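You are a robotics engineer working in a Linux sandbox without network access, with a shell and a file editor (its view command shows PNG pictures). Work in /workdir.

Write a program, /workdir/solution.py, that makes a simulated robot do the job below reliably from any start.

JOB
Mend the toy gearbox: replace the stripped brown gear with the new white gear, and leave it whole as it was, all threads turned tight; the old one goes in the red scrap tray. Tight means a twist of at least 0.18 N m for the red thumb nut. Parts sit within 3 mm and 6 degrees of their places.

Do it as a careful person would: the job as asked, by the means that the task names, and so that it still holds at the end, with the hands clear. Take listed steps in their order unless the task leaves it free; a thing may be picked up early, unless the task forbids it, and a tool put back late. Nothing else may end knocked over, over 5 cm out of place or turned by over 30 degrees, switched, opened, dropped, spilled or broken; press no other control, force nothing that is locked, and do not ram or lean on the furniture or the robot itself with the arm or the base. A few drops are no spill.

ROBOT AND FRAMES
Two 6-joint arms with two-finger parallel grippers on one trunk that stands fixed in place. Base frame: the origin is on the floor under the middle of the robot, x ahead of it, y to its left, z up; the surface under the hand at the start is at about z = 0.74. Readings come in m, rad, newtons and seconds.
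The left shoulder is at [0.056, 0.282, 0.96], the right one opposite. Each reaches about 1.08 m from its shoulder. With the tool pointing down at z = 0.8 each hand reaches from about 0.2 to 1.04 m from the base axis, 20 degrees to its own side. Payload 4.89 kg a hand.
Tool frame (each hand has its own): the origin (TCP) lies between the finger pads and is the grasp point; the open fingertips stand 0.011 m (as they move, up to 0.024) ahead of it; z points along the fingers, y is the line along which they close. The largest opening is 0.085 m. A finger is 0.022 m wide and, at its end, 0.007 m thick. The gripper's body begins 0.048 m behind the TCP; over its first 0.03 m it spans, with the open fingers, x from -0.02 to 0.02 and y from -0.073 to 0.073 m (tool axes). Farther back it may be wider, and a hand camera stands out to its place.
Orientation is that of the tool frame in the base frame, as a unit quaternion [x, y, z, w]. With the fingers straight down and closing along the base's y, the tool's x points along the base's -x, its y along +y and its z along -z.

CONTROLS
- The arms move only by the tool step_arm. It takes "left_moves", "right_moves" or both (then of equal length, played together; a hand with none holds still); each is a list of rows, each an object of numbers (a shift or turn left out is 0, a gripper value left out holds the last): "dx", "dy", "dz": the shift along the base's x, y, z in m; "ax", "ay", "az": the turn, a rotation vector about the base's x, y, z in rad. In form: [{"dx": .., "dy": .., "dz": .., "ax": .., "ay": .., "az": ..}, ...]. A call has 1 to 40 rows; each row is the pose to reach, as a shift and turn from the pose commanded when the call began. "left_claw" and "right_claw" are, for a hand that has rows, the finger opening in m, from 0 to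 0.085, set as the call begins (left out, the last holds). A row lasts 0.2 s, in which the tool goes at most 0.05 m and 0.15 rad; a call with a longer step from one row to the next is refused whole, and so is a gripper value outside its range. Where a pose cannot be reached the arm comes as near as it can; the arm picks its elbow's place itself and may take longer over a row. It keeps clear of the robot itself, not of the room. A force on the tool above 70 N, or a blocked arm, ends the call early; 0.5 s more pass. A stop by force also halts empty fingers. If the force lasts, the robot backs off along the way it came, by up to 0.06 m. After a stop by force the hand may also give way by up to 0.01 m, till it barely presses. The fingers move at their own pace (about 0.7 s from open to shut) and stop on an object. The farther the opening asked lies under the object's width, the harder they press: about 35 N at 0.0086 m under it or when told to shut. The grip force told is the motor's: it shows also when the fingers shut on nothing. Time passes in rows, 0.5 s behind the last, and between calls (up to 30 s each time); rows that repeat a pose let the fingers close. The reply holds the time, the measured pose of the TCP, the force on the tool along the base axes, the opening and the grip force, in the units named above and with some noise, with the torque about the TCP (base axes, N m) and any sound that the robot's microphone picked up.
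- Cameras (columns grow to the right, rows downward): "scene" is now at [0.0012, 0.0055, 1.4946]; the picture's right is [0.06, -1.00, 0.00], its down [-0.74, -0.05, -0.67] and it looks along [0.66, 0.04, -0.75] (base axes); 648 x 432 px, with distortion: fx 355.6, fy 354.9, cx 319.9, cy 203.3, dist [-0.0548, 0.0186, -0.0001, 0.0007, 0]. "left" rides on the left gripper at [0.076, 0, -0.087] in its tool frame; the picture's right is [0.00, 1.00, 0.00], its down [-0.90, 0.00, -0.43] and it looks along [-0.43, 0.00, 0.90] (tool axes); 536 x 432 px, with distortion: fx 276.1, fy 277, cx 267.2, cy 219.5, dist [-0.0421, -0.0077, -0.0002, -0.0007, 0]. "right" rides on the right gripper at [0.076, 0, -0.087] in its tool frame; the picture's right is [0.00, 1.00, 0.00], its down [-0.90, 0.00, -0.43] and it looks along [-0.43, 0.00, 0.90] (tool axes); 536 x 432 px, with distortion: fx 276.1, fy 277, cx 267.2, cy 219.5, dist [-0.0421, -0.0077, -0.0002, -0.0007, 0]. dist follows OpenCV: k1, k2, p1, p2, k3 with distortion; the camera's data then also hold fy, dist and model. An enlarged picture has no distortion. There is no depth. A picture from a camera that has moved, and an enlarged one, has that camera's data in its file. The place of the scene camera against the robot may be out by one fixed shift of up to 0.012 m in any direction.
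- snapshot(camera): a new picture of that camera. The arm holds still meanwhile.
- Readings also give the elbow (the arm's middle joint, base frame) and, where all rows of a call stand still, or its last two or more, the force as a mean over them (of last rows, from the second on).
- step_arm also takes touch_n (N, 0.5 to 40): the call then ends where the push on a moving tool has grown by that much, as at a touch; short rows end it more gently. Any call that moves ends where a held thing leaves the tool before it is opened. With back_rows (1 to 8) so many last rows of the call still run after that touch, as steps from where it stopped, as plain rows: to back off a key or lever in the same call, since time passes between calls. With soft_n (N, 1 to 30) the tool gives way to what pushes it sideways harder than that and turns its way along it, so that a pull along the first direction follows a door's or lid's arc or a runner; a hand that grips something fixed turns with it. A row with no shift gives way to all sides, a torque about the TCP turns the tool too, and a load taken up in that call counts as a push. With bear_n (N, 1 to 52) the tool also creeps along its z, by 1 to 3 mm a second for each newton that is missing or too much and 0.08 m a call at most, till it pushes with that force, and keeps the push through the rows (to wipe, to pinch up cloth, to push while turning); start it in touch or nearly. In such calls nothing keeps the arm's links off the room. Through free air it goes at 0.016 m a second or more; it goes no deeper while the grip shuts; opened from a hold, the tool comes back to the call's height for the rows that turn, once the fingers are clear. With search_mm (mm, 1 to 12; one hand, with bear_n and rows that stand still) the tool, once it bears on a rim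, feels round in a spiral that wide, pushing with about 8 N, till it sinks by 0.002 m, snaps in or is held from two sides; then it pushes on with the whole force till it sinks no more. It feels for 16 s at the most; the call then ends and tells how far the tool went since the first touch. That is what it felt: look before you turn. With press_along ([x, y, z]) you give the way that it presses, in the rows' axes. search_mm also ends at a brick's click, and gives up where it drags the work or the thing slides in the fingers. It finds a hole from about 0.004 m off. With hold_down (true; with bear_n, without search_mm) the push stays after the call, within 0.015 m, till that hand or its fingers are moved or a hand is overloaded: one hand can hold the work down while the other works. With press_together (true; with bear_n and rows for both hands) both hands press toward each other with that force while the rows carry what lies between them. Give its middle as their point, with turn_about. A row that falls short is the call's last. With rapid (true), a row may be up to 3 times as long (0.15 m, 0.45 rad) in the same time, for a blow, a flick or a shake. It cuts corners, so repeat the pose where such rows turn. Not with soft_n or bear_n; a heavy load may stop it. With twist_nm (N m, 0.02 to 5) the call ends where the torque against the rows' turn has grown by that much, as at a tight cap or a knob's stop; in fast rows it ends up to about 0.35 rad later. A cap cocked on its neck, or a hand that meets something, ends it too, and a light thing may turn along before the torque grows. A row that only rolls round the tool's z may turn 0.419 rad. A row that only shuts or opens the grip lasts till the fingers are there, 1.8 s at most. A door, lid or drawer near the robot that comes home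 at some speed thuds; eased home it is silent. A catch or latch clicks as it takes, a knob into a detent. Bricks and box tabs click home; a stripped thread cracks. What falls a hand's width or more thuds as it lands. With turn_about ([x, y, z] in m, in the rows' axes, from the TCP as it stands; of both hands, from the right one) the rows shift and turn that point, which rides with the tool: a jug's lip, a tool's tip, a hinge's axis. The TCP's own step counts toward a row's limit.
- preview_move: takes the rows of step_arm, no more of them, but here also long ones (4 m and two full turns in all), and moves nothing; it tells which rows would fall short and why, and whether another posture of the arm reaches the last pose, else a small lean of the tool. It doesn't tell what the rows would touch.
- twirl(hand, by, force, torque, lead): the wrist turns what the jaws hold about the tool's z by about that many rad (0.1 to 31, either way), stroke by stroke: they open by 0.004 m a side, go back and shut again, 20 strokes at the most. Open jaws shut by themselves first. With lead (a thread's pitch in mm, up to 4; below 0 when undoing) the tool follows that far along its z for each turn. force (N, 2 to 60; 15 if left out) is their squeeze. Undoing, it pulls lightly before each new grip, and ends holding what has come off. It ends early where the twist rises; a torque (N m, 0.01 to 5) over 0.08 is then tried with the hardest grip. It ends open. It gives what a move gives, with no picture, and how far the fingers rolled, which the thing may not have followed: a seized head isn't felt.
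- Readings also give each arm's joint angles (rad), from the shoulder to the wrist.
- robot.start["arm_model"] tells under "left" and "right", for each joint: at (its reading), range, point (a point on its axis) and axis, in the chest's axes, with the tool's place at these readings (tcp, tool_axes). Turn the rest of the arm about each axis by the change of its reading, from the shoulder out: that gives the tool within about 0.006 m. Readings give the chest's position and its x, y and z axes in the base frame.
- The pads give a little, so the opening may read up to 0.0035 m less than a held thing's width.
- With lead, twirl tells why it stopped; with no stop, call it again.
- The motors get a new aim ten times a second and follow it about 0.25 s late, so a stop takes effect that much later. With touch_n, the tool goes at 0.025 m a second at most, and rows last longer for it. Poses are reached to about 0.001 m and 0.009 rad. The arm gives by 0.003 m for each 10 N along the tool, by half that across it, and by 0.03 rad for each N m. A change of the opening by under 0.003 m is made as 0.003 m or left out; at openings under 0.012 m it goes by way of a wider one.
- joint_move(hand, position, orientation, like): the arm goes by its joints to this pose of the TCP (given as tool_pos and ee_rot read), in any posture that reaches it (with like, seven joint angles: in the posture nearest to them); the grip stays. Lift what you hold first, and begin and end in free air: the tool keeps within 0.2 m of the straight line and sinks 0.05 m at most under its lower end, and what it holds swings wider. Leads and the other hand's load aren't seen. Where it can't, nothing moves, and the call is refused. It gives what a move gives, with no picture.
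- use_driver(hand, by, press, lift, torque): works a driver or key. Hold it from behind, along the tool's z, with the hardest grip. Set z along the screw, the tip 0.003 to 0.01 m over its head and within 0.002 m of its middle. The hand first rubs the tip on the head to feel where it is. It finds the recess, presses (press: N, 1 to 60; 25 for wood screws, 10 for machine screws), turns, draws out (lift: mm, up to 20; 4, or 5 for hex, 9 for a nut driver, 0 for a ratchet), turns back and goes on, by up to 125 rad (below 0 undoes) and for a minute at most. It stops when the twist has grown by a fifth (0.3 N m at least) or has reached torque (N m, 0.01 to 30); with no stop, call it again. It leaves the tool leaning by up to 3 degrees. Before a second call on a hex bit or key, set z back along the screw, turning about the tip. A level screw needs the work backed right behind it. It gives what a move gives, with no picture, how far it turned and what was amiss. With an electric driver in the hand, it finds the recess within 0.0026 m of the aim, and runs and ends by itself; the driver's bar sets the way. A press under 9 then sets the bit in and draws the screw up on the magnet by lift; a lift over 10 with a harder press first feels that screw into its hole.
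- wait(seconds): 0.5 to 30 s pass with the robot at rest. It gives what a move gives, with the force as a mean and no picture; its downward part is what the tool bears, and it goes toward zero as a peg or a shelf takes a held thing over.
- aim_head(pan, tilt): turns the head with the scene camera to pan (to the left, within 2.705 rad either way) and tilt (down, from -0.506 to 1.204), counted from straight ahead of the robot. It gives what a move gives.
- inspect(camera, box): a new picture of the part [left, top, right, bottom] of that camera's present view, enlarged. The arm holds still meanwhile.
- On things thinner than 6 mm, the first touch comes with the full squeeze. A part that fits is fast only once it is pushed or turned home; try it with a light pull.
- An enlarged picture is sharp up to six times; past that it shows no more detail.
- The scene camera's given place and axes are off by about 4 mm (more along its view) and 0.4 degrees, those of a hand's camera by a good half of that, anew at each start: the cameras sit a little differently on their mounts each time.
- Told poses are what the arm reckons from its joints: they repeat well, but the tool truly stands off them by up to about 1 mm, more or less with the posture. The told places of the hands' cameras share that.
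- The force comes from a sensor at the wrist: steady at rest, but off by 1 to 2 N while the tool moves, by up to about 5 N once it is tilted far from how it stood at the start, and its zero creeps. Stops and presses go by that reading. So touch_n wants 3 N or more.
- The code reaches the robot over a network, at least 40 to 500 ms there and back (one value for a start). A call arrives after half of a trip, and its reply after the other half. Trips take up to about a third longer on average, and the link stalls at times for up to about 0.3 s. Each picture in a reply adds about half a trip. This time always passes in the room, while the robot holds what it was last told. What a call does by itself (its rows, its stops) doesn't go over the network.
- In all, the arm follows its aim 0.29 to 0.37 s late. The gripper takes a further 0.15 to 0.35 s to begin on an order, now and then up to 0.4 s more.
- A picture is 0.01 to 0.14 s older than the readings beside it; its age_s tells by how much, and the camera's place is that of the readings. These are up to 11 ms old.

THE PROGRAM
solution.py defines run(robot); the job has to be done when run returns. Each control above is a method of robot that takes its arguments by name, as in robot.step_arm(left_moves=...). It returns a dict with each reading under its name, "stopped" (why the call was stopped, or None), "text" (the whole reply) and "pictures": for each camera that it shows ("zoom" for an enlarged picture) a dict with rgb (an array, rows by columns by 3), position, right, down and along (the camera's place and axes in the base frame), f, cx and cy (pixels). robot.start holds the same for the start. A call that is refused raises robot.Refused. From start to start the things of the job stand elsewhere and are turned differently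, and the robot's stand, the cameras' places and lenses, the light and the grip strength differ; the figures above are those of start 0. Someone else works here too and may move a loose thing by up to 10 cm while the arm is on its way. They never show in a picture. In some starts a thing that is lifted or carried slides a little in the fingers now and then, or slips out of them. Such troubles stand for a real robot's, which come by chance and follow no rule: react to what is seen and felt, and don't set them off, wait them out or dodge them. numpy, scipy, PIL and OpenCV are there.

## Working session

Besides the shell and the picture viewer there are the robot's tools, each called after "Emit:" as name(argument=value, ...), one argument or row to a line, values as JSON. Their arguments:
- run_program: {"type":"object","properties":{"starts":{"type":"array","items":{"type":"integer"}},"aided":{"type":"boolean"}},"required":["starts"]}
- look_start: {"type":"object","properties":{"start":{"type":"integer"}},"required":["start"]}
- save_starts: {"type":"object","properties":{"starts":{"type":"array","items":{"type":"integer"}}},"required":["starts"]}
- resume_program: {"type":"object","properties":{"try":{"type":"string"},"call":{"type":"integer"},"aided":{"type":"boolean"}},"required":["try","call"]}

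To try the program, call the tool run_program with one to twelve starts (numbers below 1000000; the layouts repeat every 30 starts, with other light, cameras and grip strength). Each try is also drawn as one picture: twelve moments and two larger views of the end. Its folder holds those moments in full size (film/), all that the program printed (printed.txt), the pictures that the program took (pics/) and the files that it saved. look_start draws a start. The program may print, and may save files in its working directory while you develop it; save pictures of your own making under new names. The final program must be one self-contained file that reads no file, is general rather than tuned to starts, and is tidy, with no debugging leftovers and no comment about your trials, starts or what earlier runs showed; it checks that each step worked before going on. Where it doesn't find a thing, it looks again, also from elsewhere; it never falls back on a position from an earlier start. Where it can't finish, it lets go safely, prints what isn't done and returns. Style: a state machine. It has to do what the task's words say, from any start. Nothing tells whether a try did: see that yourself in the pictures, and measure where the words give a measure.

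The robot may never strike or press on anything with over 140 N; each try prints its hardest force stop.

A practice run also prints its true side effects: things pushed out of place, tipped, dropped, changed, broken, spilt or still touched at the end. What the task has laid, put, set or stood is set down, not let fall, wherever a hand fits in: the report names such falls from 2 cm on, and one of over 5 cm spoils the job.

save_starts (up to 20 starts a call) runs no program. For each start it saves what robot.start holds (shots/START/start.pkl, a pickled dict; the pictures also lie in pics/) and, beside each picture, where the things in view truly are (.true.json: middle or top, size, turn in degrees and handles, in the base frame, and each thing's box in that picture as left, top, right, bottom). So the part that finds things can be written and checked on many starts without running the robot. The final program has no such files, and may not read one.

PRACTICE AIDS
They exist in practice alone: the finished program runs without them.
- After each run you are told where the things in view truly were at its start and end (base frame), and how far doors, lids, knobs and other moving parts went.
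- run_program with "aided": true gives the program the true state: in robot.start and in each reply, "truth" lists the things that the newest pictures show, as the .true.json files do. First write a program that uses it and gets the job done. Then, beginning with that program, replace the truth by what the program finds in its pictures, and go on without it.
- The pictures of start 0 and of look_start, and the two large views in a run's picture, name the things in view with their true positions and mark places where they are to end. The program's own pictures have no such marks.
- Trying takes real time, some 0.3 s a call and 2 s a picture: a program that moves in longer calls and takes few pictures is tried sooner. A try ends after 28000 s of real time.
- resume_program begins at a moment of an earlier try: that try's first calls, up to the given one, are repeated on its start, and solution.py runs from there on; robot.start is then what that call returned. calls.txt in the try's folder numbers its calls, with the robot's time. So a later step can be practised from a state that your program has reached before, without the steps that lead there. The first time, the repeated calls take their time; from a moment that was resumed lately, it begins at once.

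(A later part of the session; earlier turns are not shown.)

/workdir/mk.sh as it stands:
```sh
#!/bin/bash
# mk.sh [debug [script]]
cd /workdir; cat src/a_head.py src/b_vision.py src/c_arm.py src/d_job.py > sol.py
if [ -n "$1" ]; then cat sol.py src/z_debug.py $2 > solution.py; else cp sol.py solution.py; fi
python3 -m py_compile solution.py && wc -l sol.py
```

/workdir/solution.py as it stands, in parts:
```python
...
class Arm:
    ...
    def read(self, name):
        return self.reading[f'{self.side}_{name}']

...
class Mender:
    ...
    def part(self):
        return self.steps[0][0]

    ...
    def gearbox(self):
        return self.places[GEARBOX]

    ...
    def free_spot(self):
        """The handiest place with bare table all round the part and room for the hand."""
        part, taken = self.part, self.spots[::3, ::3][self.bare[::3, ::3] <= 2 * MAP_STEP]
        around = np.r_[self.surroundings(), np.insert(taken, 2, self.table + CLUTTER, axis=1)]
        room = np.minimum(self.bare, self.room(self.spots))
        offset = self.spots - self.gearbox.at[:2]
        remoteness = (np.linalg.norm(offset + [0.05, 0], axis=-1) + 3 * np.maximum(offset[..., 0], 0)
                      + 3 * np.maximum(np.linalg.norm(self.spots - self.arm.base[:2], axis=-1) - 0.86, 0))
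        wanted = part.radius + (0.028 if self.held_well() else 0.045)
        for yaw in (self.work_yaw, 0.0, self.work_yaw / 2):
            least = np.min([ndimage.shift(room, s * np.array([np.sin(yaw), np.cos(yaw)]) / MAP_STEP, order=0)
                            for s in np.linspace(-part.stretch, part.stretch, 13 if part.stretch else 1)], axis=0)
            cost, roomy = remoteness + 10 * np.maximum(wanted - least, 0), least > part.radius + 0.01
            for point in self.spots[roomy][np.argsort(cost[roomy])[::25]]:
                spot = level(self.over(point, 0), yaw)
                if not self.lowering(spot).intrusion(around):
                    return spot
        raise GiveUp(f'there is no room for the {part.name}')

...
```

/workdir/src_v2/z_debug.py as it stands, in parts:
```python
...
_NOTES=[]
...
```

View /workdir/my/fs3.png

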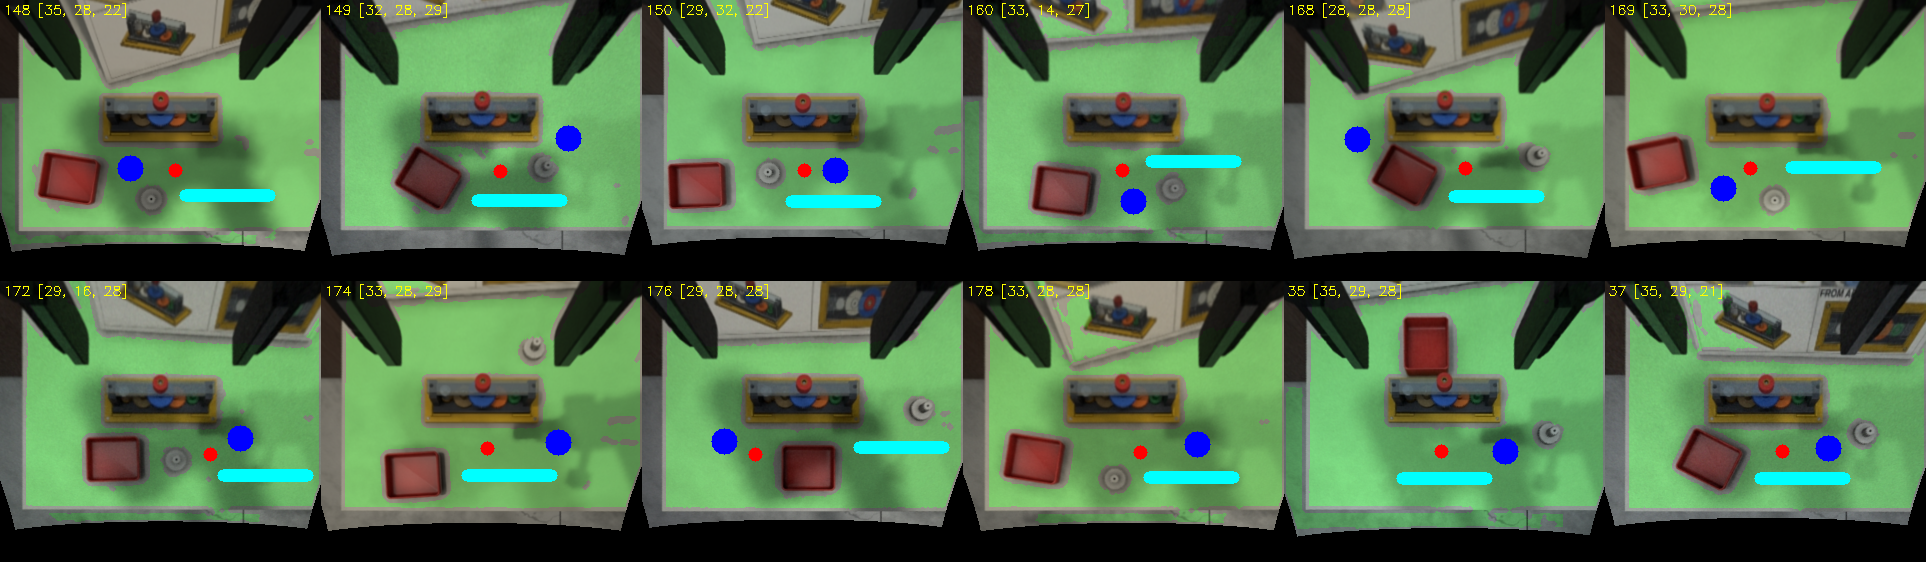

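```bash
cd /workdir && cat > turned.py <<'E'

def _YAWS(m):
    n=round(m.gearbox.at[0]*20)+round(m.gearbox.at[1]*20)
    if abs(m.gearbox.at[0]-.822)<.01: _NOTES.append('no room');return ()
    y=(0.0,m.work_yaw/2) if n%2 else (m.work_yaw/2,0.0);_NOTES.append('bridge yaw %.1f'%y[0]);return y
E
./mk.sh debug turned.py && python3 - <<'E'
s=open('/workdir/solution.py').read()
a='for yaw in (self.work_yaw, 0.0, self.work_yaw / 2):'
assert s.count(a)==1
open('/workdir/solution.py','w').write(s.replace(a,'for yaw in _YAWS(self) if part.stretch else (self.work_yaw,):'))
E
```

```text
1327 sol.py
```

Emit:
run_program(
  starts=[172,160,148,169,174,176,37],
  aided=true,
)

```text
start 172: the program ran to its end; ended at 760 s after 215 calls; force stops 0; side effects: none; picture: runs/051_start172/film.png
truly, at the start (base frame, m): gearbox case middle [0.722, -0.03, 0.776], turned -90.0 degrees; new white gear middle [0.602, -0.06, 0.751], turned 54.0 degrees; orange gear middle [0.722, -0.059, 0.759], turned -90.0 degrees; green gear middle [0.722, -0.092, 0.762], turned -90.0 degrees; blue gear middle [0.722, -0.03, 0.768], turned -90.0 degrees; clear bridge middle [0.722, -0.03, 0.791], turned -90.0 degrees; red thumb nut middle [0.722, -0.03, 0.803], turned -90.0 degrees; stripped brown gear middle [0.722, 0.003, 0.763], turned -90.0 degrees; scrap tray top [0.602, 0.061, 0.744], turned -88.0 degrees; red lamp lens middle [0.587, -0.405, 0.747], turned -90.0 degrees; green power button middle [0.587, -0.46, 0.752], turned -90.0 degrees; red scrap tray middle [0.602, 0.061, 0.752], turned -88.0 degrees; circuit board middle [0.702, -0.395, 0.748], turned 0.0 degrees
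truly, at the end (base frame, m): gearbox case middle [0.722, -0.03, 0.776], turned -90.0 degrees; new white gear middle [0.722, 0.004, 0.763], turned 56.0 degrees; orange gear middle [0.723, -0.058, 0.759], turned -89.0 degrees; green gear middle [0.723, -0.091, 0.762], turned -89.0 degrees; blue gear middle [0.722, -0.029, 0.768], turned -89.0 degrees; clear bridge middle [0.722, -0.029, 0.791], turned -90.0 degrees; red thumb nut middle [0.722, -0.03, 0.803], turned 71.0 degrees; stripped brown gear middle [0.602, 0.061, 0.755], turned -90.0 degrees; scrap tray top [0.602, 0.061, 0.744], turned -88.0 degrees; red scrap tray middle [0.602, 0.061, 0.752], turned -88.0 degrees; gearbox leaflet middle [0.948, -0.126, 0.873], turned -93.0 degrees; circuit board middle [0.702, -0.395, 0.748], turned 0.0 degrees
The gearbox is mended.
VERDICT ok t=759 ['bridge yaw 0.0']

start 160: the program ran to its end; ended at 708 s after 198 calls; force stops 0; side effects: none; picture: runs/051_start160/film.png
truly, at the start (base frame, m): gearbox case middle [0.772, -0.13, 0.776], turned -90.0 degrees; new white gear middle [0.635, -0.228, 0.751], turned -58.0 degrees; orange gear middle [0.772, -0.159, 0.759], turned -90.0 degrees; green gear middle [0.772, -0.192, 0.762], turned -90.0 degrees; blue gear middle [0.772, -0.13, 0.768], turned -90.0 degrees; clear bridge middle [0.772, -0.13, 0.791], turned -90.0 degrees; red thumb nut middle [0.772, -0.13, 0.803], turned -90.0 degrees; stripped brown gear middle [0.772, -0.097, 0.763], turned -90.0 degrees; scrap tray top [0.629, -0.013, 0.744], turned -98.0 degrees; red scrap tray middle [0.629, -0.013, 0.752], turned -98.0 degrees; red lamp lens middle [0.637, -0.505, 0.747], turned -90.0 degrees; green power button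 middle [0.637, -0.56, 0.752], turned -90.0 degrees; circuit board middle [0.752, -0.495, 0.748], turned 0.0 degrees
truly, at the end (base frame, m): gearbox case middle [0.772, -0.13, 0.776], turned -90.0 degrees; new white gear middle [0.772, -0.096, 0.763], turned -58.0 degrees; orange gear middle [0.772, -0.159, 0.759], turned -91.0 degrees; green gear middle [0.773, -0.192, 0.762], turned -90.0 degrees; blue gear middle [0.772, -0.13, 0.768], turned -90.0 degrees; clear bridge middle [0.772, -0.13, 0.791], turned -90.0 degrees; red thumb nut middle [0.772, -0.13, 0.803], turned 74.0 degrees; stripped brown gear middle [0.629, -0.012, 0.755], turned -90.0 degrees; scrap tray top [0.629, -0.013, 0.744], turned -98.0 degrees; red scrap tray middle [0.629, -0.013, 0.752], turned -98.0 degrees; gearbox leaflet middle [1.029, -0.129, 0.873], turned -85.0 degrees; circuit board middle [0.752, -0.495, 0.748], turned 0.0 degrees
The gearbox is mended.
VERDICT ok t=708 ['bridge yaw -0.8']

start 148: the program ran to its end; ended at 745 s after 207 calls; force stops 0; side effects: none; picture: runs/051_start148/film.png
truly, at the start (base frame, m): gearbox case middle [0.672, -0.03, 0.776], turned -90.0 degrees; new white gear middle [0.515, -0.013, 0.751], turned 72.0 degrees; orange gear middle [0.672, -0.059, 0.759], turned -90.0 degrees; green gear middle [0.672, -0.092, 0.762], turned -90.0 degrees; blue gear middle [0.672, -0.03, 0.768], turned -90.0 degrees; clear bridge middle [0.672, -0.03, 0.791], turned -90.0 degrees; red thumb nut middle [0.672, -0.03, 0.803], turned -90.0 degrees; stripped brown gear middle [0.672, 0.003, 0.763], turned -90.0 degrees; scrap tray top [0.553, 0.141, 0.744], turned -99.0 degrees; red scrap tray middle [0.553, 0.141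, 0.752], turned -99.0 degrees; circuit board middle [0.652, -0.395, 0.748], turned 0.0 degrees; red lamp lens middle [0.537, -0.405, 0.747], turned -90.0 degrees; gearbox leaflet middle [0.891, -0.103, 0.873], turned -73.0 degrees; green power button middle [0.537, -0.46, 0.752], turned -90.0 degrees
truly, at the end (base frame, m): gearbox case middle [0.672, -0.03, 0.776], turned -90.0 degrees; new white gear middle [0.672, 0.004, 0.763], turned 70.0 degrees; orange gear middle [0.672, -0.058, 0.759], turned -90.0 degrees; green gear middle [0.673, -0.091, 0.762], turned -90.0 degrees; blue gear middle [0.672, -0.03, 0.768], turned -89.0 degrees; clear bridge middle [0.672, -0.029, 0.791], turned -90.0 degrees; red thumb nut middle [0.672, -0.03, 0.803], turned 71.0 degrees; stripped brown gear middle [0.553, 0.142, 0.755], turned -90.0 degrees; scrap tray top [0.553, 0.141, 0.744], turned -99.0 degrees; red scrap tray middle [0.553, 0.141, 0.752], turned -99.0 degrees; gearbox leaflet middle [0.891, -0.103, 0.873], turned -73.0 degrees; circuit board middle [0.652, -0.395, 0.748], turned 0.0 degrees
Trying again: stopped in row 7 (right hand): the held thing left the tool; the commanded pose is now the measured one.
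The gearbox is mended.
VERDICT ok t=744 ['bridge yaw -0.8']

start 169: the program ran to its end; ended at 788 s after 197 calls; force stops 0; side effects: none; picture: runs/051_start169/film.png
truly, at the start (base frame, m): gearbox case middle [0.872, -0.03, 0.776], turned -90.0 degrees; new white gear middle [0.713, -0.047, 0.751], turned -150.0 degrees; orange gear middle [0.872, -0.059, 0.759], turned -90.0 degrees; green gear middle [0.872, -0.092, 0.762], turned -90.0 degrees; blue gear middle [0.872, -0.03, 0.768], turned -90.0 degrees; clear bridge middle [0.872, -0.03, 0.791], turned -90.0 degrees; red thumb nut middle [0.872, -0.03, 0.803], turned -90.0 degrees; stripped brown gear middle [0.872, 0.003, 0.763], turned -90.0 degrees; scrap tray top [0.782, 0.174, 0.744], turned -78.0 degrees; red scrap tray middle [0.782, 0.174, 0.752], turned -78.0 degrees; red lamp lens middle [0.737, -0.405, 0.747], turned -90.0 degrees; green power button middle [0.737, -0.46, 0.752], turned -90.0 degrees; circuit board middle [0.852, -0.395, 0.748], turned 0.0 degrees
truly, at the end (base frame, m): gearbox case middle [0.872, -0.03, 0.776], turned -90.0 degrees; new white gear middle [0.872, 0.003, 0.763], turned -151.0 degrees; orange gear middle [0.872, -0.059, 0.759], turned -90.0 degrees; green gear middle [0.873, -0.092, 0.762], turned -90.0 degrees; blue gear middle [0.872, -0.03, 0.768], turned -90.0 degrees; clear bridge middle [0.872, -0.03, 0.791], turned -90.0 degrees; red thumb nut middle [0.872, -0.03, 0.803], turned 75.0 degrees; stripped brown gear middle [0.781, 0.173, 0.755], turned 41.0 degrees; scrap tray top [0.782, 0.174, 0.744], turned -78.0 degrees; red scrap tray middle [0.782, 0.174, 0.752], turned -78.0 degrees; gearbox leaflet middle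 [1.195, -0.004, 0.873], turned -84.0 degrees; circuit board middle [0.852, -0.395, 0.748], turned 0.0 degrees
The gearbox is mended.
VERDICT ok t=787 ['bridge yaw -0.8']

start 174: the program ran to its end; ended at 722 s after 198 calls; force stops 0; side effects: none; picture: runs/051_start174/film.png
truly, at the start (base frame, m): gearbox case middle [0.772, -0.03, 0.776], turned -90.0 degrees; new white gear middle [0.874, -0.133, 0.751], turned -53.0 degrees; orange gear middle [0.772, -0.059, 0.759], turned -90.0 degrees; green gear middle [0.772, -0.092, 0.762], turned -90.0 degrees; blue gear middle [0.772, -0.03, 0.768], turned -90.0 degrees; clear bridge middle [0.772, -0.03, 0.791], turned -90.0 degrees; red thumb nut middle [0.772, -0.03, 0.803], turned -90.0 degrees; stripped brown gear middle [0.772, 0.003, 0.763], turned -90.0 degrees; scrap tray top [0.623, 0.1, 0.744], turned -87.0 degrees; red lamp lens middle [0.637, -0.405, 0.747], turned -90.0 degrees; green power button middle [0.637, -0.46, 0.752], turned -90.0 degrees; red scrap tray middle [0.623, 0.1, 0.752], turned -87.0 degrees; circuit board middle [0.752, -0.395, 0.748], turned 0.0 degrees; handset case middle [0.647, -0.58, 0.748], turned -90.0 degrees
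truly, at the end (base frame, m): gearbox case middle [0.772, -0.03, 0.776], turned -90.0 degrees; new white gear middle [0.772, 0.003, 0.763], turned -143.0 degrees; orange gear middle [0.772, -0.059, 0.759], turned -90.0 degrees; green gear middle [0.772, -0.092, 0.762], turned -89.0 degrees; blue gear middle [0.772, -0.03, 0.768], turned -89.0 degrees; clear bridge middle [0.772, -0.03, 0.791], turned -90.0 degrees; red thumb nut middle [0.772, -0.03, 0.803], turned 69.0 degrees; stripped brown gear middle [0.623, 0.097, 0.755], turned -75.0 degrees; scrap tray top [0.623, 0.1, 0.744], turned -87.0 degrees; red scrap tray middle [0.623, 0.1, 0.752], turned -87.0 degrees; gearbox leaflet middle [1.078, -0.012, 0.873], turned -87.0 degrees; circuit board middle [0.752, -0.395, 0.748], turned 0.0 degrees
The gearbox is mended.
VERDICT ok t=722 ['bridge yaw -0.8']

start 176: the program ran to its end; ended at 734 s after 205 calls; force stops 0; side effects: none; picture: runs/051_start176/film.png
truly, at the start (base frame, m): gearbox case middle [0.722, -0.03, 0.776], turned -90.0 degrees; new white gear middle [0.704, -0.264, 0.751], turned 142.0 degrees; orange gear middle [0.722, -0.058, 0.759], turned -90.0 degrees; green gear middle [0.722, -0.091, 0.762], turned -90.0 degrees; blue gear middle [0.722, -0.03, 0.768], turned -90.0 degrees; clear bridge middle [0.722, -0.03, 0.791], turned -90.0 degrees; red thumb nut middle [0.722, -0.03, 0.803], turned -90.0 degrees; stripped brown gear middle [0.722, 0.004, 0.763], turned -90.0 degrees; scrap tray top [0.587, -0.04, 0.744], turned -90.0 degrees; circuit board middle [0.702, -0.395, 0.748], turned 0.0 degrees; red lamp lens middle [0.587, -0.405, 0.747], turned -90.0 degrees; green power button middle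 [0.587, -0.46, 0.752], turned -90.0 degrees; red scrap tray middle [0.587, -0.04, 0.752], turned -90.0 degrees; handset case middle [0.597, -0.58, 0.748], turned -90.0 degrees; handset cover middle [0.827, -0.58, 0.76], turned -90.0 degrees
truly, at the end (base frame, m): gearbox case middle [0.722, -0.03, 0.776], turned -90.0 degrees; new white gear middle [0.722, 0.004, 0.763], turned 144.0 degrees; orange gear middle [0.722, -0.058, 0.759], turned -89.0 degrees; green gear middle [0.723, -0.091, 0.762], turned -89.0 degrees; blue gear middle [0.722, -0.03, 0.768], turned -69.0 degrees; clear bridge middle [0.722, -0.03, 0.791], turned -89.0 degrees; red thumb nut middle [0.722, -0.03, 0.803], turned 73.0 degrees; stripped brown gear middle [0.587, -0.039, 0.755], turned -90.0 degrees; scrap tray top [0.587, -0.04, 0.744], turned -90.0 degrees; red scrap tray middle [0.587, -0.04, 0.752], turned -90.0 degrees; gearbox leaflet middle [0.944, -0.042, 0.873], turned -88.0 degrees; circuit board middle [0.702, -0.395, 0.748], turned 0.0 degrees
Trying again: the blue gear slipped out of the fingers.
The gearbox is mended.
VERDICT ok t=734 ['bridge yaw 0.0']

start 37: the program ran to its end; ended at 302 s after 75 calls; force stops 0; side effects: none; picture: runs/051_start37/film.png
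truly, at the start (base frame, m): gearbox case middle [0.822, -0.13, 0.776], turned -90.0 degrees; new white gear middle [0.757, -0.325, 0.751], turned -96.0 degrees; orange gear middle [0.822, -0.158, 0.759], turned -90.0 degrees; green gear middle [0.822, -0.191, 0.762], turned -90.0 degrees; blue gear middle [0.822, -0.13, 0.768], turned -90.0 degrees; clear bridge middle [0.822, -0.13, 0.791], turned -90.0 degrees; red thumb nut middle [0.822, -0.13, 0.803], turned -90.0 degrees; stripped brown gear middle [0.822, -0.096, 0.763], turned -90.0 degrees; scrap tray top [0.704, -0.024, 0.744], turned -117.0 degrees; red lamp lens middle [0.687, -0.505, 0.747], turned -90.0 degrees; green power button middle [0.687, -0.56, 0.752], turned -90.0 degrees; circuit board middle [0.802, -0.495, 0.748], turned 0.0 degrees; handset case middle [0.697, -0.68, 0.748], turned -90.0 degrees; red scrap tray middle [0.704, -0.024, 0.752], turned -117.0 degrees; handset cover middle [0.927, -0.68, 0.76], turned -90.0 degrees; nine-volt battery middle [0.697, -0.82, 0.748], turned -90.0 degrees
truly, at the end (base frame, m): gearbox case middle [0.822, -0.13, 0.776], turned -90.0 degrees; new white gear middle [0.757, -0.325, 0.751], turned -96.0 degrees; orange gear middle [0.822, -0.158, 0.759], turned -90.0 degrees; green gear middle [0.822, -0.191, 0.762], turned -90.0 degrees; blue gear middle [0.822, -0.13, 0.768], turned -90.0 degrees; clear bridge middle [0.822, -0.13, 0.791], turned -90.0 degrees; red thumb nut middle [0.718, -0.154, 0.747], turned 88.0 degrees; stripped brown gear middle [0.822, -0.097, 0.763], turned -90.0 degrees; scrap tray top [0.704, -0.024, 0.744], turned -117.0 degrees; red scrap tray middle [0.704, -0.024, 0.752], turned -117.0 degrees; gearbox leaflet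 middle [1.004, -0.21, 0.873], turned -91.0 degrees; circuit board middle [0.802, -0.495, 0.748], turned 0.0 degrees
Stopping: there is no room for the clear bridge.
Not done: clear bridge laid aside; blue gear laid aside; stripped brown gear in the scrap tray; new white gear mounted; blue gear mounted; clear bridge mounted; red thumb nut mounted.
VERDICT BAD ['red thumb nut', 'new white gear', 'old'] t=302 ['no room', 'no room']
```

```bash
cd /workdir && tail -16 runs/051_start37/log.txt | cut -c1-210; grep -h "SPOT clear" runs/051*/log.txt; grep -c "NORECOG" runs/051*/log.txt; grep -A22 "STATE pick_up blue" runs/051_start176/log.txt | cut -c1-190 | grep -B12 -A3 "STATE recover" | head -30
```

```text
 286.1       step_arm 1 {'right_claw': 0.0} [ 822.4 -130.4  812. ] F [-0.3, 0.1, -0.1] w 22.1  
 288.2       step_arm 7 {} [ 822.3 -130.4  836.8] F [0.2, 0.5, -1.2] w 22.1  
 288.2 STATE carry clear bridge 
 288.2    pin_down v16 match 0.79 [ 0.29 -0.18 25.31] tilt 179.9
 288.2   HAND clear bridge [ 0.29 -0.18 25.31] err [ 0.22 -0.08  0.49] tilt 0.2/0 yaw -89.8/-90.0 at [0.822, -0.13, 0.816]
 288.2 STATE put_aside clear bridge 
 288.2 STATE give_up clear bridge there is no room for the clear bridge
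PRINT Stopping: there is no room for the clear bridge.
 290.1       step_arm 4 {} [ 822.4 -130.2  852.6] F [-0.1, -0.1, -1.0] w 22.1  
 294.2       step_arm 35 {'touch_n': 3.5} [ 822.2 -130.1  812.1] F [-0.5, 0.0, 1.5] w 22.1 stopped in row 18 (right hand): the force on the tool change 
 295.5       step_arm 1 {'right_claw': 0.0381} [ 822.2 -130.1  812.1] F [-0.4, 0.1, 0.6] w 38.4  
 297.2       step_arm 5 {} [ 822.5 -130.   841.9] F [-0.1, 0.1, -0.8] w 38.4  
 301.5       step_arm 18 {'right_claw': 0.085} [ 742.1 -129.7 1000.8] F [-0.1, 0.4, -0.8] w 85.2  
PRINT Not done: clear bridge laid aside; blue gear laid aside; stripped brown gear in the scrap tray; new white gear mounted; blue gear mounted; clear bridge mounted; red thumb nut mounted.
 301.5 END gearbox case [0.822, -0.13, 0.776] t0 y-90.0| red thumb nut [0.718, -0.154, 0.747] t0 y88.0| clear bridge [0.822, -0.13, 0.791] t0 y-90.0| blue gear [0.822, -0.13, 0.768] t0 y-90.0| new white gear [0
PRINT VERDICT BAD ['red thumb nut', 'new white gear', 'old'] t=302 ['no room', 'no room']
 317.4   SPOT clear bridge [-118.85 -160.28    0.  ]
 298.8   SPOT clear bridge [ -19.39 -195.43    0.  ]
 321.5   SPOT clear bridge [ -92.95 -147.11    0.  ]
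 302.4   SPOT clear bridge [ -50.67 -166.27    0.  ]
 304.9   SPOT clear bridge [-120.69 -102.08    0.  ]
 299.2   SPOT clear bridge [-50.47 167.48   0.  ]
runs/051_start148/log.txt:0
runs/051_start160/log.txt:0
runs/051_start169/log.txt:0
runs/051_start172/log.txt:0
runs/051_start174/log.txt:0
runs/051_start176/log.txt:0
runs/051_start37/log.txt:0
 318.4   PLAN blue gear at [ 0.26 -0.21 12.  ] lean [0. 0.] yaw -90 w 18/34 held [ 0.   -0.   46.21] [-0.  0. -1.] intr 0.0 low 34.5
 320.3       step_arm 1 {'right_claw': 0.034} [722.5 -29.6 838.9] F [-0.4, 0.1, -0.4] w 34.4  
 324.1       step_arm 15 {'touch_n': 5} [722.1 -30.  797.7] F [0.1, 0.2, -0.4] w 34.4  
 325.7       step_arm 1 {'right_claw': 0.0} [722.1 -30.  797.8] F [-0.1, 0.1, -0.6] w 18.0  
 329.9       step_arm 17 {} [721.8 -29.9 856.7] F [-0.3, -0.2, -1.2] w 18.0  
 329.9 STATE carry blue gear 
 329.9    pin_down v19 match 0.37 [-0.48  0.08 46.73] tilt 179.6
 329.9   HAND blue gear [-0.27  0.07 46.67] err [-0.26 -0.17 -0.47] tilt 0.0/0 yaw -90.1/-90.0 at [0.722, -0.03, 0.827]
 329.9 STATE put_aside blue gear 
 329.9   SPOT blue gear [-102.47 -126.52    0.  ]
 334.8       step_arm 18 {} [ 619.8 -156.   822.2] F [-0.1, -0.1, -0.7] w 18.0  
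 336.2       step_arm 17 {'touch_n': 3.5} [ 619.7 -156.2  810.3] F [-0.3, -0.2, -0.8] w 0.0 stopped in row 5 (right hand): the held thing left the tool; 
 336.2 STATE recover blue gear the blue gear slipped out of the fingers
PRINT Trying again: the blue gear slipped out of the fingers.
 338.0       step_arm 5 {} [ 619.7 -155.8  840. ] F [-0.4, -0.1, -0.9] w 0.0  
 338.0 STATE prepare blue gear 
```

```bash
cd /workdir && ./mk.sh && cp solution.py final_v3.py && md5sum solution.py && awk 'length>120' solution.py | wc -l && grep -nE "truth|open\(|pickle|_LOG|_YAWS" solution.py; python3 -m pyflakes solution.py 2>&1 | head
```

```text
1327 sol.py
4f9260ebd370d9159c66d064b8a2f9c7  solution.py
0
python3.13: No module named pyflakes
```

Emit:
run_program(
  starts=[180,181,182,183,184,185,186,187,188,189],
)

```text
start 180: the program ran to its end; ended at 675 s after 198 calls; force stops 0; side effects: none; picture: runs/052_start180/film.png
truly, at the start (base frame, m): gearbox case middle [0.722, 0.02, 0.776], turned -90.0 degrees; new white gear middle [0.615, 0.086, 0.751], turned 137.0 degrees; orange gear middle [0.722, -0.009, 0.759], turned -90.0 degrees; green gear middle [0.722, -0.042, 0.762], turned -90.0 degrees; blue gear middle [0.722, 0.02, 0.768], turned -90.0 degrees; clear bridge middle [0.722, 0.02, 0.791], turned -90.0 degrees; red thumb nut middle [0.722, 0.02, 0.803], turned -90.0 degrees; stripped brown gear middle [0.722, 0.053, 0.763], turned -90.0 degrees; scrap tray top [0.59, 0.222, 0.744], turned -88.0 degrees; red scrap tray middle [0.59, 0.222, 0.752], turned -88.0 degrees; red lamp lens middle [0.587, -0.355, 0.747], turned -90.0 degrees; green power button middle [0.587, -0.41, 0.752], turned -90.0 degrees; circuit board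 middle [0.702, -0.345, 0.748], turned 0.0 degrees; handset case middle [0.597, -0.53, 0.748], turned -90.0 degrees
truly, at the end (base frame, m): gearbox case middle [0.722, 0.02, 0.776], turned -90.0 degrees; new white gear middle [0.722, 0.053, 0.763], turned 137.0 degrees; orange gear middle [0.722, -0.009, 0.759], turned -89.0 degrees; green gear middle [0.722, -0.042, 0.762], turned -90.0 degrees; blue gear middle [0.721, 0.02, 0.768], turned -89.0 degrees; clear bridge middle [0.722, 0.019, 0.791], turned -90.0 degrees; red thumb nut middle [0.722, 0.02, 0.803], turned 55.0 degrees; stripped brown gear middle [0.589, 0.223, 0.755], turned -83.0 degrees; scrap tray top [0.59, 0.222, 0.744], turned -88.0 degrees; red scrap tray middle [0.59, 0.222, 0.752], turned -88.0 degrees; gearbox leaflet middle [0.996, -0.08, 0.873], turned -82.0 degrees; circuit board middle [0.702, -0.345, 0.748], turned 0.0 degrees
The red thumb nut is laid aside.
The clear bridge is laid aside.
The blue gear is laid aside.
The stripped brown gear is in the scrap tray.
The new white gear is mounted.
The blue gear is mounted.
The clear bridge is mounted.
The red thumb nut is mounted.
The stripped brown gear is in the scrap tray.
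The gearbox is mended.

start 181: the program ran to its end; ended at 706 s after 198 calls; force stops 0; side effects: none; picture: runs/052_start181/film.png
truly, at the start (base frame, m): gearbox case middle [0.722, -0.13, 0.776], turned -90.0 degrees; new white gear middle [0.852, -0.161, 0.751], turned -9.0 degrees; orange gear middle [0.722, -0.159, 0.759], turned -90.0 degrees; green gear middle [0.722, -0.192, 0.762], turned -90.0 degrees; blue gear middle [0.722, -0.13, 0.768], turned -90.0 degrees; clear bridge middle [0.722, -0.13, 0.791], turned -90.0 degrees; red thumb nut middle [0.722, -0.13, 0.803], turned -90.0 degrees; stripped brown gear middle [0.722, -0.097, 0.763], turned -90.0 degrees; scrap tray top [0.708, 0.065, 0.744], turned -80.0 degrees; red lamp lens middle [0.587, -0.505, 0.747], turned -90.0 degrees; circuit board middle [0.702, -0.495, 0.748], turned 0.0 degrees; green power button middle [0.587, -0.56, 0.752], turned -90.0 degrees; red scrap tray middle [0.708, 0.065, 0.752], turned -80.0 degrees; handset case middle [0.597, -0.68, 0.748], turned -90.0 degrees; handset cover middle [0.827, -0.68, 0.76], turned -90.0 degrees
truly, at the end (base frame, m): gearbox case middle [0.722, -0.13, 0.776], turned -90.0 degrees; new white gear middle [0.722, -0.097, 0.763], turned -100.0 degrees; orange gear middle [0.722, -0.159, 0.759], turned -89.0 degrees; green gear middle [0.722, -0.192, 0.762], turned -89.0 degrees; blue gear middle [0.722, -0.131, 0.768], turned -90.0 degrees; clear bridge middle [0.722, -0.13, 0.791], turned -90.0 degrees; red thumb nut middle [0.722, -0.13, 0.803], turned 70.0 degrees; stripped brown gear middle [0.708, 0.065, 0.755], turned -89.0 degrees; scrap tray top [0.708, 0.065, 0.744], turned -80.0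 degrees; red scrap tray middle [0.708, 0.065, 0.752], turned -80.0 degrees; gearbox leaflet middle [1.049, -0.098, 0.873], turned -82.0 degrees; circuit board middle [0.702, -0.495, 0.748], turned 0.0 degrees
The red thumb nut is laid aside.
The clear bridge is laid aside.
The blue gear is laid aside.
The stripped brown gear is in the scrap tray.
The new white gear is mounted.
The blue gear is mounted.
The clear bridge is mounted.
The red thumb nut is mounted.
The stripped brown gear is in the scrap tray.
The gearbox is mended.

start 182: the program ran to its end; ended at 672 s after 198 calls; force stops 0; side effects: none; picture: runs/052_start182/film.png
truly, at the start (base frame, m): gearbox case middle [0.772, 0.02, 0.776], turned -90.0 degrees; new white gear middle [0.727, -0.169, 0.751], turned -167.0 degrees; orange gear middle [0.772, -0.009, 0.759], turned -90.0 degrees; green gear middle [0.772, -0.042, 0.762], turned -90.0 degrees; blue gear middle [0.772, 0.02, 0.768], turned -90.0 degrees; clear bridge middle [0.772, 0.02, 0.791], turned -90.0 degrees; red thumb nut middle [0.772, 0.02, 0.803], turned -90.0 degrees; stripped brown gear middle [0.772, 0.053, 0.763], turned -90.0 degrees; scrap tray top [0.671, 0.21, 0.744], turned -68.0 degrees; red lamp lens middle [0.637, -0.355, 0.747], turned -90.0 degrees; circuit board middle [0.752, -0.345, 0.748], turned 0.0 degrees; red scrap tray middle [0.671, 0.21, 0.752], turned -68.0 degrees; green power button middle [0.637, -0.41, 0.752], turned -90.0 degrees; handset case middle [0.647, -0.53, 0.748], turned -90.0 degrees; handset cover middle [0.877, -0.53, 0.76], turned -90.0 degrees
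truly, at the end (base frame, m): gearbox case middle [0.772, 0.02, 0.776], turned -90.0 degrees; new white gear middle [0.772, 0.053, 0.763], turned -166.0 degrees; orange gear middle [0.772, -0.009, 0.759], turned -89.0 degrees; green gear middle [0.772, -0.042, 0.762], turned -90.0 degrees; blue gear middle [0.772, 0.02, 0.768], turned -90.0 degrees; clear bridge middle [0.772, 0.02, 0.791], turned -90.0 degrees; red thumb nut middle [0.772, 0.02, 0.803], turned 73.0 degrees; stripped brown gear middle [0.67, 0.211, 0.755], turned -90.0 degrees; scrap tray top [0.671, 0.21, 0.744], turned -68.0 degrees; red scrap tray middle [0.671, 0.21, 0.752], turned -68.0 degrees; gearbox leaflet middle [1.066, -0.024, 0.873], turned -75.0 degrees; circuit board middle [0.752, -0.345, 0.748], turned 0.0 degrees
The red thumb nut is laid aside.
The clear bridge is laid aside.
The blue gear is laid aside.
The stripped brown gear is in the scrap tray.
The new white gear is mounted.
The blue gear is mounted.
The clear bridge is mounted.
The red thumb nut is mounted.
The stripped brown gear is in the scrap tray.
The gearbox is mended.

start 183: the program ran to its end; ended at 728 s after 227 calls; force stops 0; side effects: none; picture: runs/052_start183/film.png
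truly, at the start (base frame, m): gearbox case middle [0.722, -0.13, 0.776], turned -90.0 degrees; new white gear middle [0.642, -0.178, 0.751], turned 13.0 degrees; orange gear middle [0.722, -0.158, 0.759], turned -90.0 degrees; green gear middle [0.722, -0.191, 0.762], turned -90.0 degrees; blue gear middle [0.722, -0.13, 0.768], turned -90.0 degrees; clear bridge middle [0.722, -0.13, 0.791], turned -90.0 degrees; red thumb nut middle [0.722, -0.13, 0.803], turned -90.0 degrees; stripped brown gear middle [0.722, -0.096, 0.763], turned -90.0 degrees; scrap tray top [0.604, 0.02, 0.744], turned -87.0 degrees; red scrap tray middle [0.604, 0.02, 0.752], turned -87.0 degrees; red lamp lens middle [0.587, -0.505, 0.747], turned -90.0 degrees; circuit board middle [0.702, -0.495, 0.748], turned 0.0 degrees; green power button middle [0.587, -0.56, 0.752], turned -90.0 degrees
truly, at the end (base frame, m): gearbox case middle [0.722, -0.13, 0.776], turned -90.0 degrees; new white gear middle [0.722, -0.096, 0.763], turned 21.0 degrees; orange gear middle [0.722, -0.159, 0.759], turned -89.0 degrees; green gear middle [0.723, -0.192, 0.762], turned -90.0 degrees; blue gear middle [0.722, -0.13, 0.768], turned -89.0 degrees; clear bridge middle [0.722, -0.13, 0.791], turned -90.0 degrees; red thumb nut middle [0.722, -0.13, 0.803], turned 74.0 degrees; stripped brown gear middle [0.604, 0.017, 0.755], turned -90.0 degrees; scrap tray top [0.604, 0.02, 0.744], turned -87.0 degrees; red scrap tray middle [0.604, 0.02, 0.752], turned -87.0 degrees; gearbox leaflet middle [0.973, -0.136, 0.873], turned -103.0 degrees; circuit board middle [0.702, -0.495, 0.748], turned 0.0 degrees
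The red thumb nut is laid aside.
The clear bridge is laid aside.
The blue gear is laid aside.
The stripped brown gear is in the scrap tray.
Trying again: stopped in row 5 (right hand): the held thing left the tool; the commanded pose is now the measured one.
The new white gear is mounted.
The blue gear is mounted.
The clear bridge is mounted.
The red thumb nut is mounted.
The stripped brown gear is in the scrap tray.
The gearbox is mended.

start 184: the program ran to its end; ended at 691 s after 203 calls; force stops 0; side effects: none; picture: runs/052_start184/film.png
truly, at the start (base frame, m): gearbox case middle [0.672, -0.13, 0.776], turned -90.0 degrees; new white gear middle [0.762, -0.188, 0.751], turned -118.0 degrees; orange gear middle [0.672, -0.159, 0.759], turned -90.0 degrees; green gear middle [0.672, -0.192, 0.762], turned -90.0 degrees; blue gear middle [0.672, -0.13, 0.768], turned -90.0 degrees; clear bridge middle [0.672, -0.13, 0.791], turned -90.0 degrees; red thumb nut middle [0.672, -0.13, 0.803], turned -90.0 degrees; stripped brown gear middle [0.672, -0.097, 0.763], turned -90.0 degrees; scrap tray top [0.537, -0.01, 0.744], turned -62.0 degrees; red scrap tray middle [0.537, -0.01, 0.752], turned -62.0 degrees; circuit board middle [0.652, -0.495, 0.748], turned 0.0 degrees; red lamp lens middle [0.537, -0.505, 0.747], turned -90.0 degrees; green power button middle [0.537, -0.56, 0.752], turned -90.0 degrees; handset case middle [0.547, -0.68, 0.748], turned -90.0 degrees; handset cover middle [0.777, -0.68, 0.76], turned -90.0 degrees; gearbox leaflet middle [0.958, -0.202, 0.873], turned -101.0 degrees
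truly, at the end (base frame, m): gearbox case middle [0.672, -0.13, 0.776], turned -90.0 degrees; new white gear middle [0.672, -0.097, 0.763], turned 153.0 degrees; orange gear middle [0.672, -0.159, 0.759], turned -90.0 degrees; green gear middle [0.673, -0.192, 0.762], turned -89.0 degrees; blue gear middle [0.672, -0.13, 0.768], turned -101.0 degrees; clear bridge middle [0.672, -0.13, 0.791], turned -90.0 degrees; red thumb nut middle [0.672, -0.13, 0.803], turned 59.0 degrees; stripped brown gear middle [0.537, -0.01, 0.755], turned -90.0 degrees; scrap tray top [0.537, -0.01, 0.744], turned -62.0 degrees; red scrap tray middle [0.537, -0.01, 0.752], turned -62.0 degrees; gearbox leaflet middle [0.958, -0.202, 0.873], turned -101.0 degrees; circuit board middle [0.652, -0.495, 0.748], turned 0.0 degrees
Trying again: stopped in row 34 (right hand): the held thing left the tool; the commanded pose is now the measured one.
The red thumb nut is laid aside.
The clear bridge is laid aside.
Trying again: stopped in row 19 (right hand): the held thing left the tool; the commanded pose is now the measured one.
The blue gear is laid aside.
The stripped brown gear is in the scrap tray.
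The new white gear is mounted.
The blue gear is mounted.
The clear bridge is mounted.
The red thumb nut is mounted.
The stripped brown gear is in the scrap tray.
The gearbox is mended.

start 185: the program ran to its end; ended at 740 s after 209 calls; force stops 0; side effects: none; picture: runs/052_start185/film.png
truly, at the start (base frame, m): gearbox case middle [0.872, -0.03, 0.776], turned -90.0 degrees; new white gear middle [0.806, -0.238, 0.751], turned -180.0 degrees; orange gear middle [0.872, -0.058, 0.759], turned -90.0 degrees; green gear middle [0.872, -0.091, 0.762], turned -90.0 degrees; blue gear middle [0.872, -0.03, 0.768], turned -90.0 degrees; clear bridge middle [0.872, -0.03, 0.791], turned -90.0 degrees; red thumb nut middle [0.872, -0.03, 0.803], turned -90.0 degrees; stripped brown gear middle [0.872, 0.004, 0.763], turned -90.0 degrees; scrap tray top [0.971, 0.005, 0.744], turned -179.0 degrees; red lamp lens middle [0.737, -0.405, 0.747], turned -90.0 degrees; green power button middle [0.737, -0.46, 0.752], turned -90.0 degrees; circuit board middle [0.852, -0.395, 0.748], turned 0.0 degrees; handset case middle [0.747, -0.58, 0.748], turned -90.0 degrees
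truly, at the end (base frame, m): gearbox case middle [0.872, -0.029, 0.776], turned -90.0 degrees; new white gear middle [0.872, 0.004, 0.763], turned -179.0 degrees; orange gear middle [0.872, -0.058, 0.759], turned -90.0 degrees; green gear middle [0.873, -0.091, 0.762], turned -90.0 degrees; blue gear middle [0.872, -0.03, 0.768], turned -65.0 degrees; clear bridge middle [0.872, -0.03, 0.791], turned -90.0 degrees; red thumb nut middle [0.872, -0.029, 0.803], turned 70.0 degrees; stripped brown gear middle [0.966, 0.003, 0.755], turned 24.0 degrees; scrap tray top [0.971, 0.005, 0.744], turned -179.0 degrees; red scrap tray middle [0.971, 0.005, 0.752], turned -179.0 degrees; gearbox leaflet middle [1.191, 0.009, 0.873], turned -82.0 degrees; circuit board middle [0.852, -0.395, 0.748], turned 0.0 degrees
The red thumb nut is laid aside.
The clear bridge is laid aside.
Trying again: stopped in row 13 (right hand): the held thing left the tool; the commanded pose is now the measured one.
The blue gear is laid aside.
The stripped brown gear is in the scrap tray.
The new white gear is mounted.
The blue gear is mounted.
The clear bridge is mounted.
The red thumb nut is mounted.
The stripped brown gear is in the scrap tray.
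The gearbox is mended.

start 186: the program ran to its end; ended at 706 s after 200 calls; force stops 0; side effects: none; picture: runs/052_start186/film.png
truly, at the start (base frame, m): gearbox case middle [0.722, -0.13, 0.776], turned -90.0 degrees; new white gear middle [0.813, -0.142, 0.751], turned 97.0 degrees; orange gear middle [0.722, -0.158, 0.759], turned -90.0 degrees; green gear middle [0.722, -0.191, 0.762], turned -90.0 degrees; blue gear middle [0.722, -0.13, 0.768], turned -90.0 degrees; clear bridge middle [0.722, -0.13, 0.791], turned -90.0 degrees; red thumb nut middle [0.722, -0.13, 0.803], turned -90.0 degrees; stripped brown gear middle [0.722, -0.096, 0.763], turned -90.0 degrees; scrap tray top [0.603, -0.013, 0.744], turned -119.0 degrees; circuit board middle [0.702, -0.495, 0.748], turned 0.0 degrees; red scrap tray middle [0.603, -0.013, 0.752], turned -119.0 degrees; red lamp lens middle [0.587, -0.505, 0.747], turned -90.0 degrees; green power button middle [0.587, -0.56, 0.752], turned -90.0 degrees; gearbox leaflet middle [0.985, -0.218, 0.873], turned -100.0 degrees; handset case middle [0.597, -0.68, 0.748], turned -90.0 degrees; handset cover middle [0.827, -0.68, 0.76], turned -90.0 degrees
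truly, at the end (base frame, m): gearbox case middle [0.723, -0.13, 0.776], turned -90.0 degrees; new white gear middle [0.723, -0.096, 0.763], turned 7.0 degrees; orange gear middle [0.723, -0.159, 0.759], turned -90.0 degrees; green gear middle [0.723, -0.192, 0.762], turned -90.0 degrees; blue gear middle [0.723, -0.13, 0.768], turned -89.0 degrees; clear bridge middle [0.722, -0.13, 0.791], turned -90.0 degrees; red thumb nut middle [0.723, -0.13, 0.803], turned 75.0 degrees; stripped brown gear middle [0.603, -0.012, 0.755], turned -90.0 degrees; scrap tray top [0.603, -0.013, 0.744], turned -119.0 degrees; red scrap tray middle [0.603, -0.013, 0.752], turned -119.0 degrees; gearbox leaflet middle [0.985, -0.218, 0.873], turned -100.0 degrees; circuit board middle [0.702, -0.495, 0.748], turned 0.0 degrees
The red thumb nut is laid aside.
The clear bridge is laid aside.
The blue gear is laid aside.
The stripped brown gear is in the scrap tray.
The new white gear is mounted.
The blue gear is mounted.
The clear bridge is mounted.
The red thumb nut is mounted.
The stripped brown gear is in the scrap tray.
The gearbox is mended.

start 187: the program ran to its end; ended at 723 s after 213 calls; force stops 0; side effects: none; picture: runs/052_start187/film.png
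truly, at the start (base frame, m): gearbox case middle [0.822, -0.13, 0.776], turned -90.0 degrees; new white gear middle [0.757, -0.325, 0.751], turned -96.0 degrees; orange gear middle [0.822, -0.159, 0.759], turned -90.0 degrees; green gear middle [0.822, -0.192, 0.762], turned -90.0 degrees; blue gear middle [0.822, -0.13, 0.768], turned -90.0 degrees; clear bridge middle [0.822, -0.13, 0.791], turned -90.0 degrees; red thumb nut middle [0.822, -0.13, 0.803], turned -90.0 degrees; stripped brown gear middle [0.822, -0.097, 0.763], turned -90.0 degrees; scrap tray top [0.704, -0.024, 0.744], turned -117.0 degrees; red lamp lens middle [0.687, -0.505, 0.747], turned -90.0 degrees; green power button middle [0.687, -0.56, 0.752], turned -90.0 degrees; red scrap tray middle [0.704, -0.024, 0.752], turned -117.0 degrees; circuit board middle [0.802, -0.495, 0.748], turned 0.0 degrees; handset case middle [0.697, -0.68, 0.748], turned -90.0 degrees
truly, at the end (base frame, m): gearbox case middle [0.822, -0.13, 0.776], turned -90.0 degrees; new white gear middle [0.822, -0.097, 0.763], turned -102.0 degrees; orange gear middle [0.822, -0.159, 0.759], turned -89.0 degrees; green gear middle [0.823, -0.192, 0.762], turned -89.0 degrees; blue gear middle [0.822, -0.13, 0.768], turned -90.0 degrees; clear bridge middle [0.822, -0.131, 0.791], turned -90.0 degrees; red thumb nut middle [0.822, -0.13, 0.803], turned 74.0 degrees; stripped brown gear middle [0.704, -0.024, 0.755], turned -90.0 degrees; scrap tray top [0.704, -0.024, 0.744], turned -117.0 degrees; red scrap tray middle [0.704, -0.024, 0.752], turned -117.0 degrees; gearbox leaflet middle [1.004, -0.21, 0.873], turned -91.0 degrees; circuit board middle [0.802, -0.495, 0.748], turned 0.0 degrees
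The red thumb nut is laid aside.
Trying again: stopped in row 6 (right hand): the held thing left the tool; the commanded pose is now the measured one.
The clear bridge is laid aside.
The blue gear is laid aside.
The stripped brown gear is in the scrap tray.
The new white gear is mounted.
The blue gear is mounted.
The clear bridge is mounted.
The red thumb nut is mounted.
The stripped brown gear is in the scrap tray.
The gearbox is mended.

start 188: the program ran to its end; ended at 721 s after 198 calls; force stops 0; side effects: none; picture: runs/052_start188/film.png
truly, at the start (base frame, m): gearbox case middle [0.772, -0.08, 0.776], turned -90.0 degrees; new white gear middle [0.676, -0.313, 0.751], turned -125.0 degrees; orange gear middle [0.772, -0.108, 0.759], turned -90.0 degrees; green gear middle [0.772, -0.141, 0.762], turned -90.0 degrees; blue gear middle [0.772, -0.08, 0.768], turned -90.0 degrees; clear bridge middle [0.772, -0.08, 0.791], turned -90.0 degrees; red thumb nut middle [0.772, -0.08, 0.803], turned -90.0 degrees; stripped brown gear middle [0.772, -0.046, 0.763], turned -90.0 degrees; scrap tray top [0.628, 0.018, 0.744], turned -87.0 degrees; circuit board middle [0.752, -0.445, 0.748], turned 0.0 degrees; red lamp lens middle [0.637, -0.455, 0.747], turned -90.0 degrees; green power button middle [0.637, -0.51, 0.752], turned -90.0 degrees; red scrap tray middle [0.628, 0.018, 0.752], turned -87.0 degrees; handset case middle [0.647, -0.63, 0.748], turned -90.0 degrees; gearbox leaflet middle [0.996, -0.091, 0.873], turned -101.0 degrees
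truly, at the end (base frame, m): gearbox case middle [0.772, -0.08, 0.776], turned -90.0 degrees; new white gear middle [0.772, -0.046, 0.763], turned -124.0 degrees; orange gear middle [0.772, -0.109, 0.759], turned -89.0 degrees; green gear middle [0.772, -0.141, 0.762], turned -90.0 degrees; blue gear middle [0.772, -0.08, 0.768], turned -89.0 degrees; clear bridge middle [0.772, -0.08, 0.791], turned -90.0 degrees; red thumb nut middle [0.772, -0.08, 0.803], turned 72.0 degrees; stripped brown gear middle [0.628, 0.019, 0.755], turned -90.0 degrees; scrap tray top [0.628, 0.018, 0.744], turned -87.0 degrees; red scrap tray middle [0.628, 0.018, 0.752], turned -87.0 degrees; gearbox leaflet middle [0.996, -0.091, 0.873], turned -101.0 degrees; circuit board middle [0.752, -0.445, 0.748], turned 0.0 degrees
The red thumb nut is laid aside.
The clear bridge is laid aside.
The blue gear is laid aside.
The stripped brown gear is in the scrap tray.
The new white gear is mounted.
The blue gear is mounted.
The clear bridge is mounted.
The red thumb nut is mounted.
The stripped brown gear is in the scrap tray.
The gearbox is mended.

start 189: the program ran to its end; ended at 808 s after 208 calls; force stops 0; side effects: none; picture: runs/052_start189/film.png
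truly, at the start (base frame, m): gearbox case middle [0.722, -0.13, 0.776], turned -90.0 degrees; new white gear middle [0.727, 0.042, 0.751], turned 163.0 degrees; orange gear middle [0.722, -0.158, 0.759], turned -90.0 degrees; green gear middle [0.722, -0.191, 0.762], turned -90.0 degrees; blue gear middle [0.722, -0.13, 0.768], turned -90.0 degrees; clear bridge middle [0.722, -0.13, 0.791], turned -90.0 degrees; red thumb nut middle [0.722, -0.13, 0.803], turned -90.0 degrees; stripped brown gear middle [0.722, -0.096, 0.763], turned -90.0 degrees; scrap tray top [0.601, -0.191, 0.744], turned 84.0 degrees; red lamp lens middle [0.587, -0.505, 0.747], turned -90.0 degrees; green power button middle [0.587, -0.56, 0.752], turned -90.0 degrees; red scrap tray middle [0.601, -0.191, 0.752], turned 84.0 degrees; circuit board middle [0.702, -0.495, 0.748], turned 0.0 degrees
truly, at the end (base frame, m): gearbox case middle [0.722, -0.129, 0.776], turned -90.0 degrees; new white gear middle [0.722, -0.096, 0.763], turned 159.0 degrees; orange gear middle [0.722, -0.158, 0.759], turned -89.0 degrees; green gear middle [0.723, -0.191, 0.762], turned -88.0 degrees; blue gear middle [0.722, -0.13, 0.768], turned -91.0 degrees; clear bridge middle [0.722, -0.129, 0.791], turned -90.0 degrees; red thumb nut middle [0.722, -0.129, 0.803], turned 77.0 degrees; stripped brown gear middle [0.601, -0.19, 0.755], turned -91.0 degrees; scrap tray top [0.601, -0.191, 0.744], turned 84.0 degrees; red scrap tray middle [0.601, -0.191, 0.752], turned 84.0 degrees; gearbox leaflet middle [0.977, -0.222, 0.873], turned -83.0 degrees; circuit board middle [0.702, -0.495, 0.748], turned 0.0 degrees
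The red thumb nut is laid aside.
The clear bridge is laid aside.
The blue gear is laid aside.
The stripped brown gear is in the scrap tray.
The new white gear is mounted.
The blue gear is mounted.
The clear bridge is mounted.
The red thumb nut is mounted.
The stripped brown gear is in the scrap tray.
The gearbox is mended.
```

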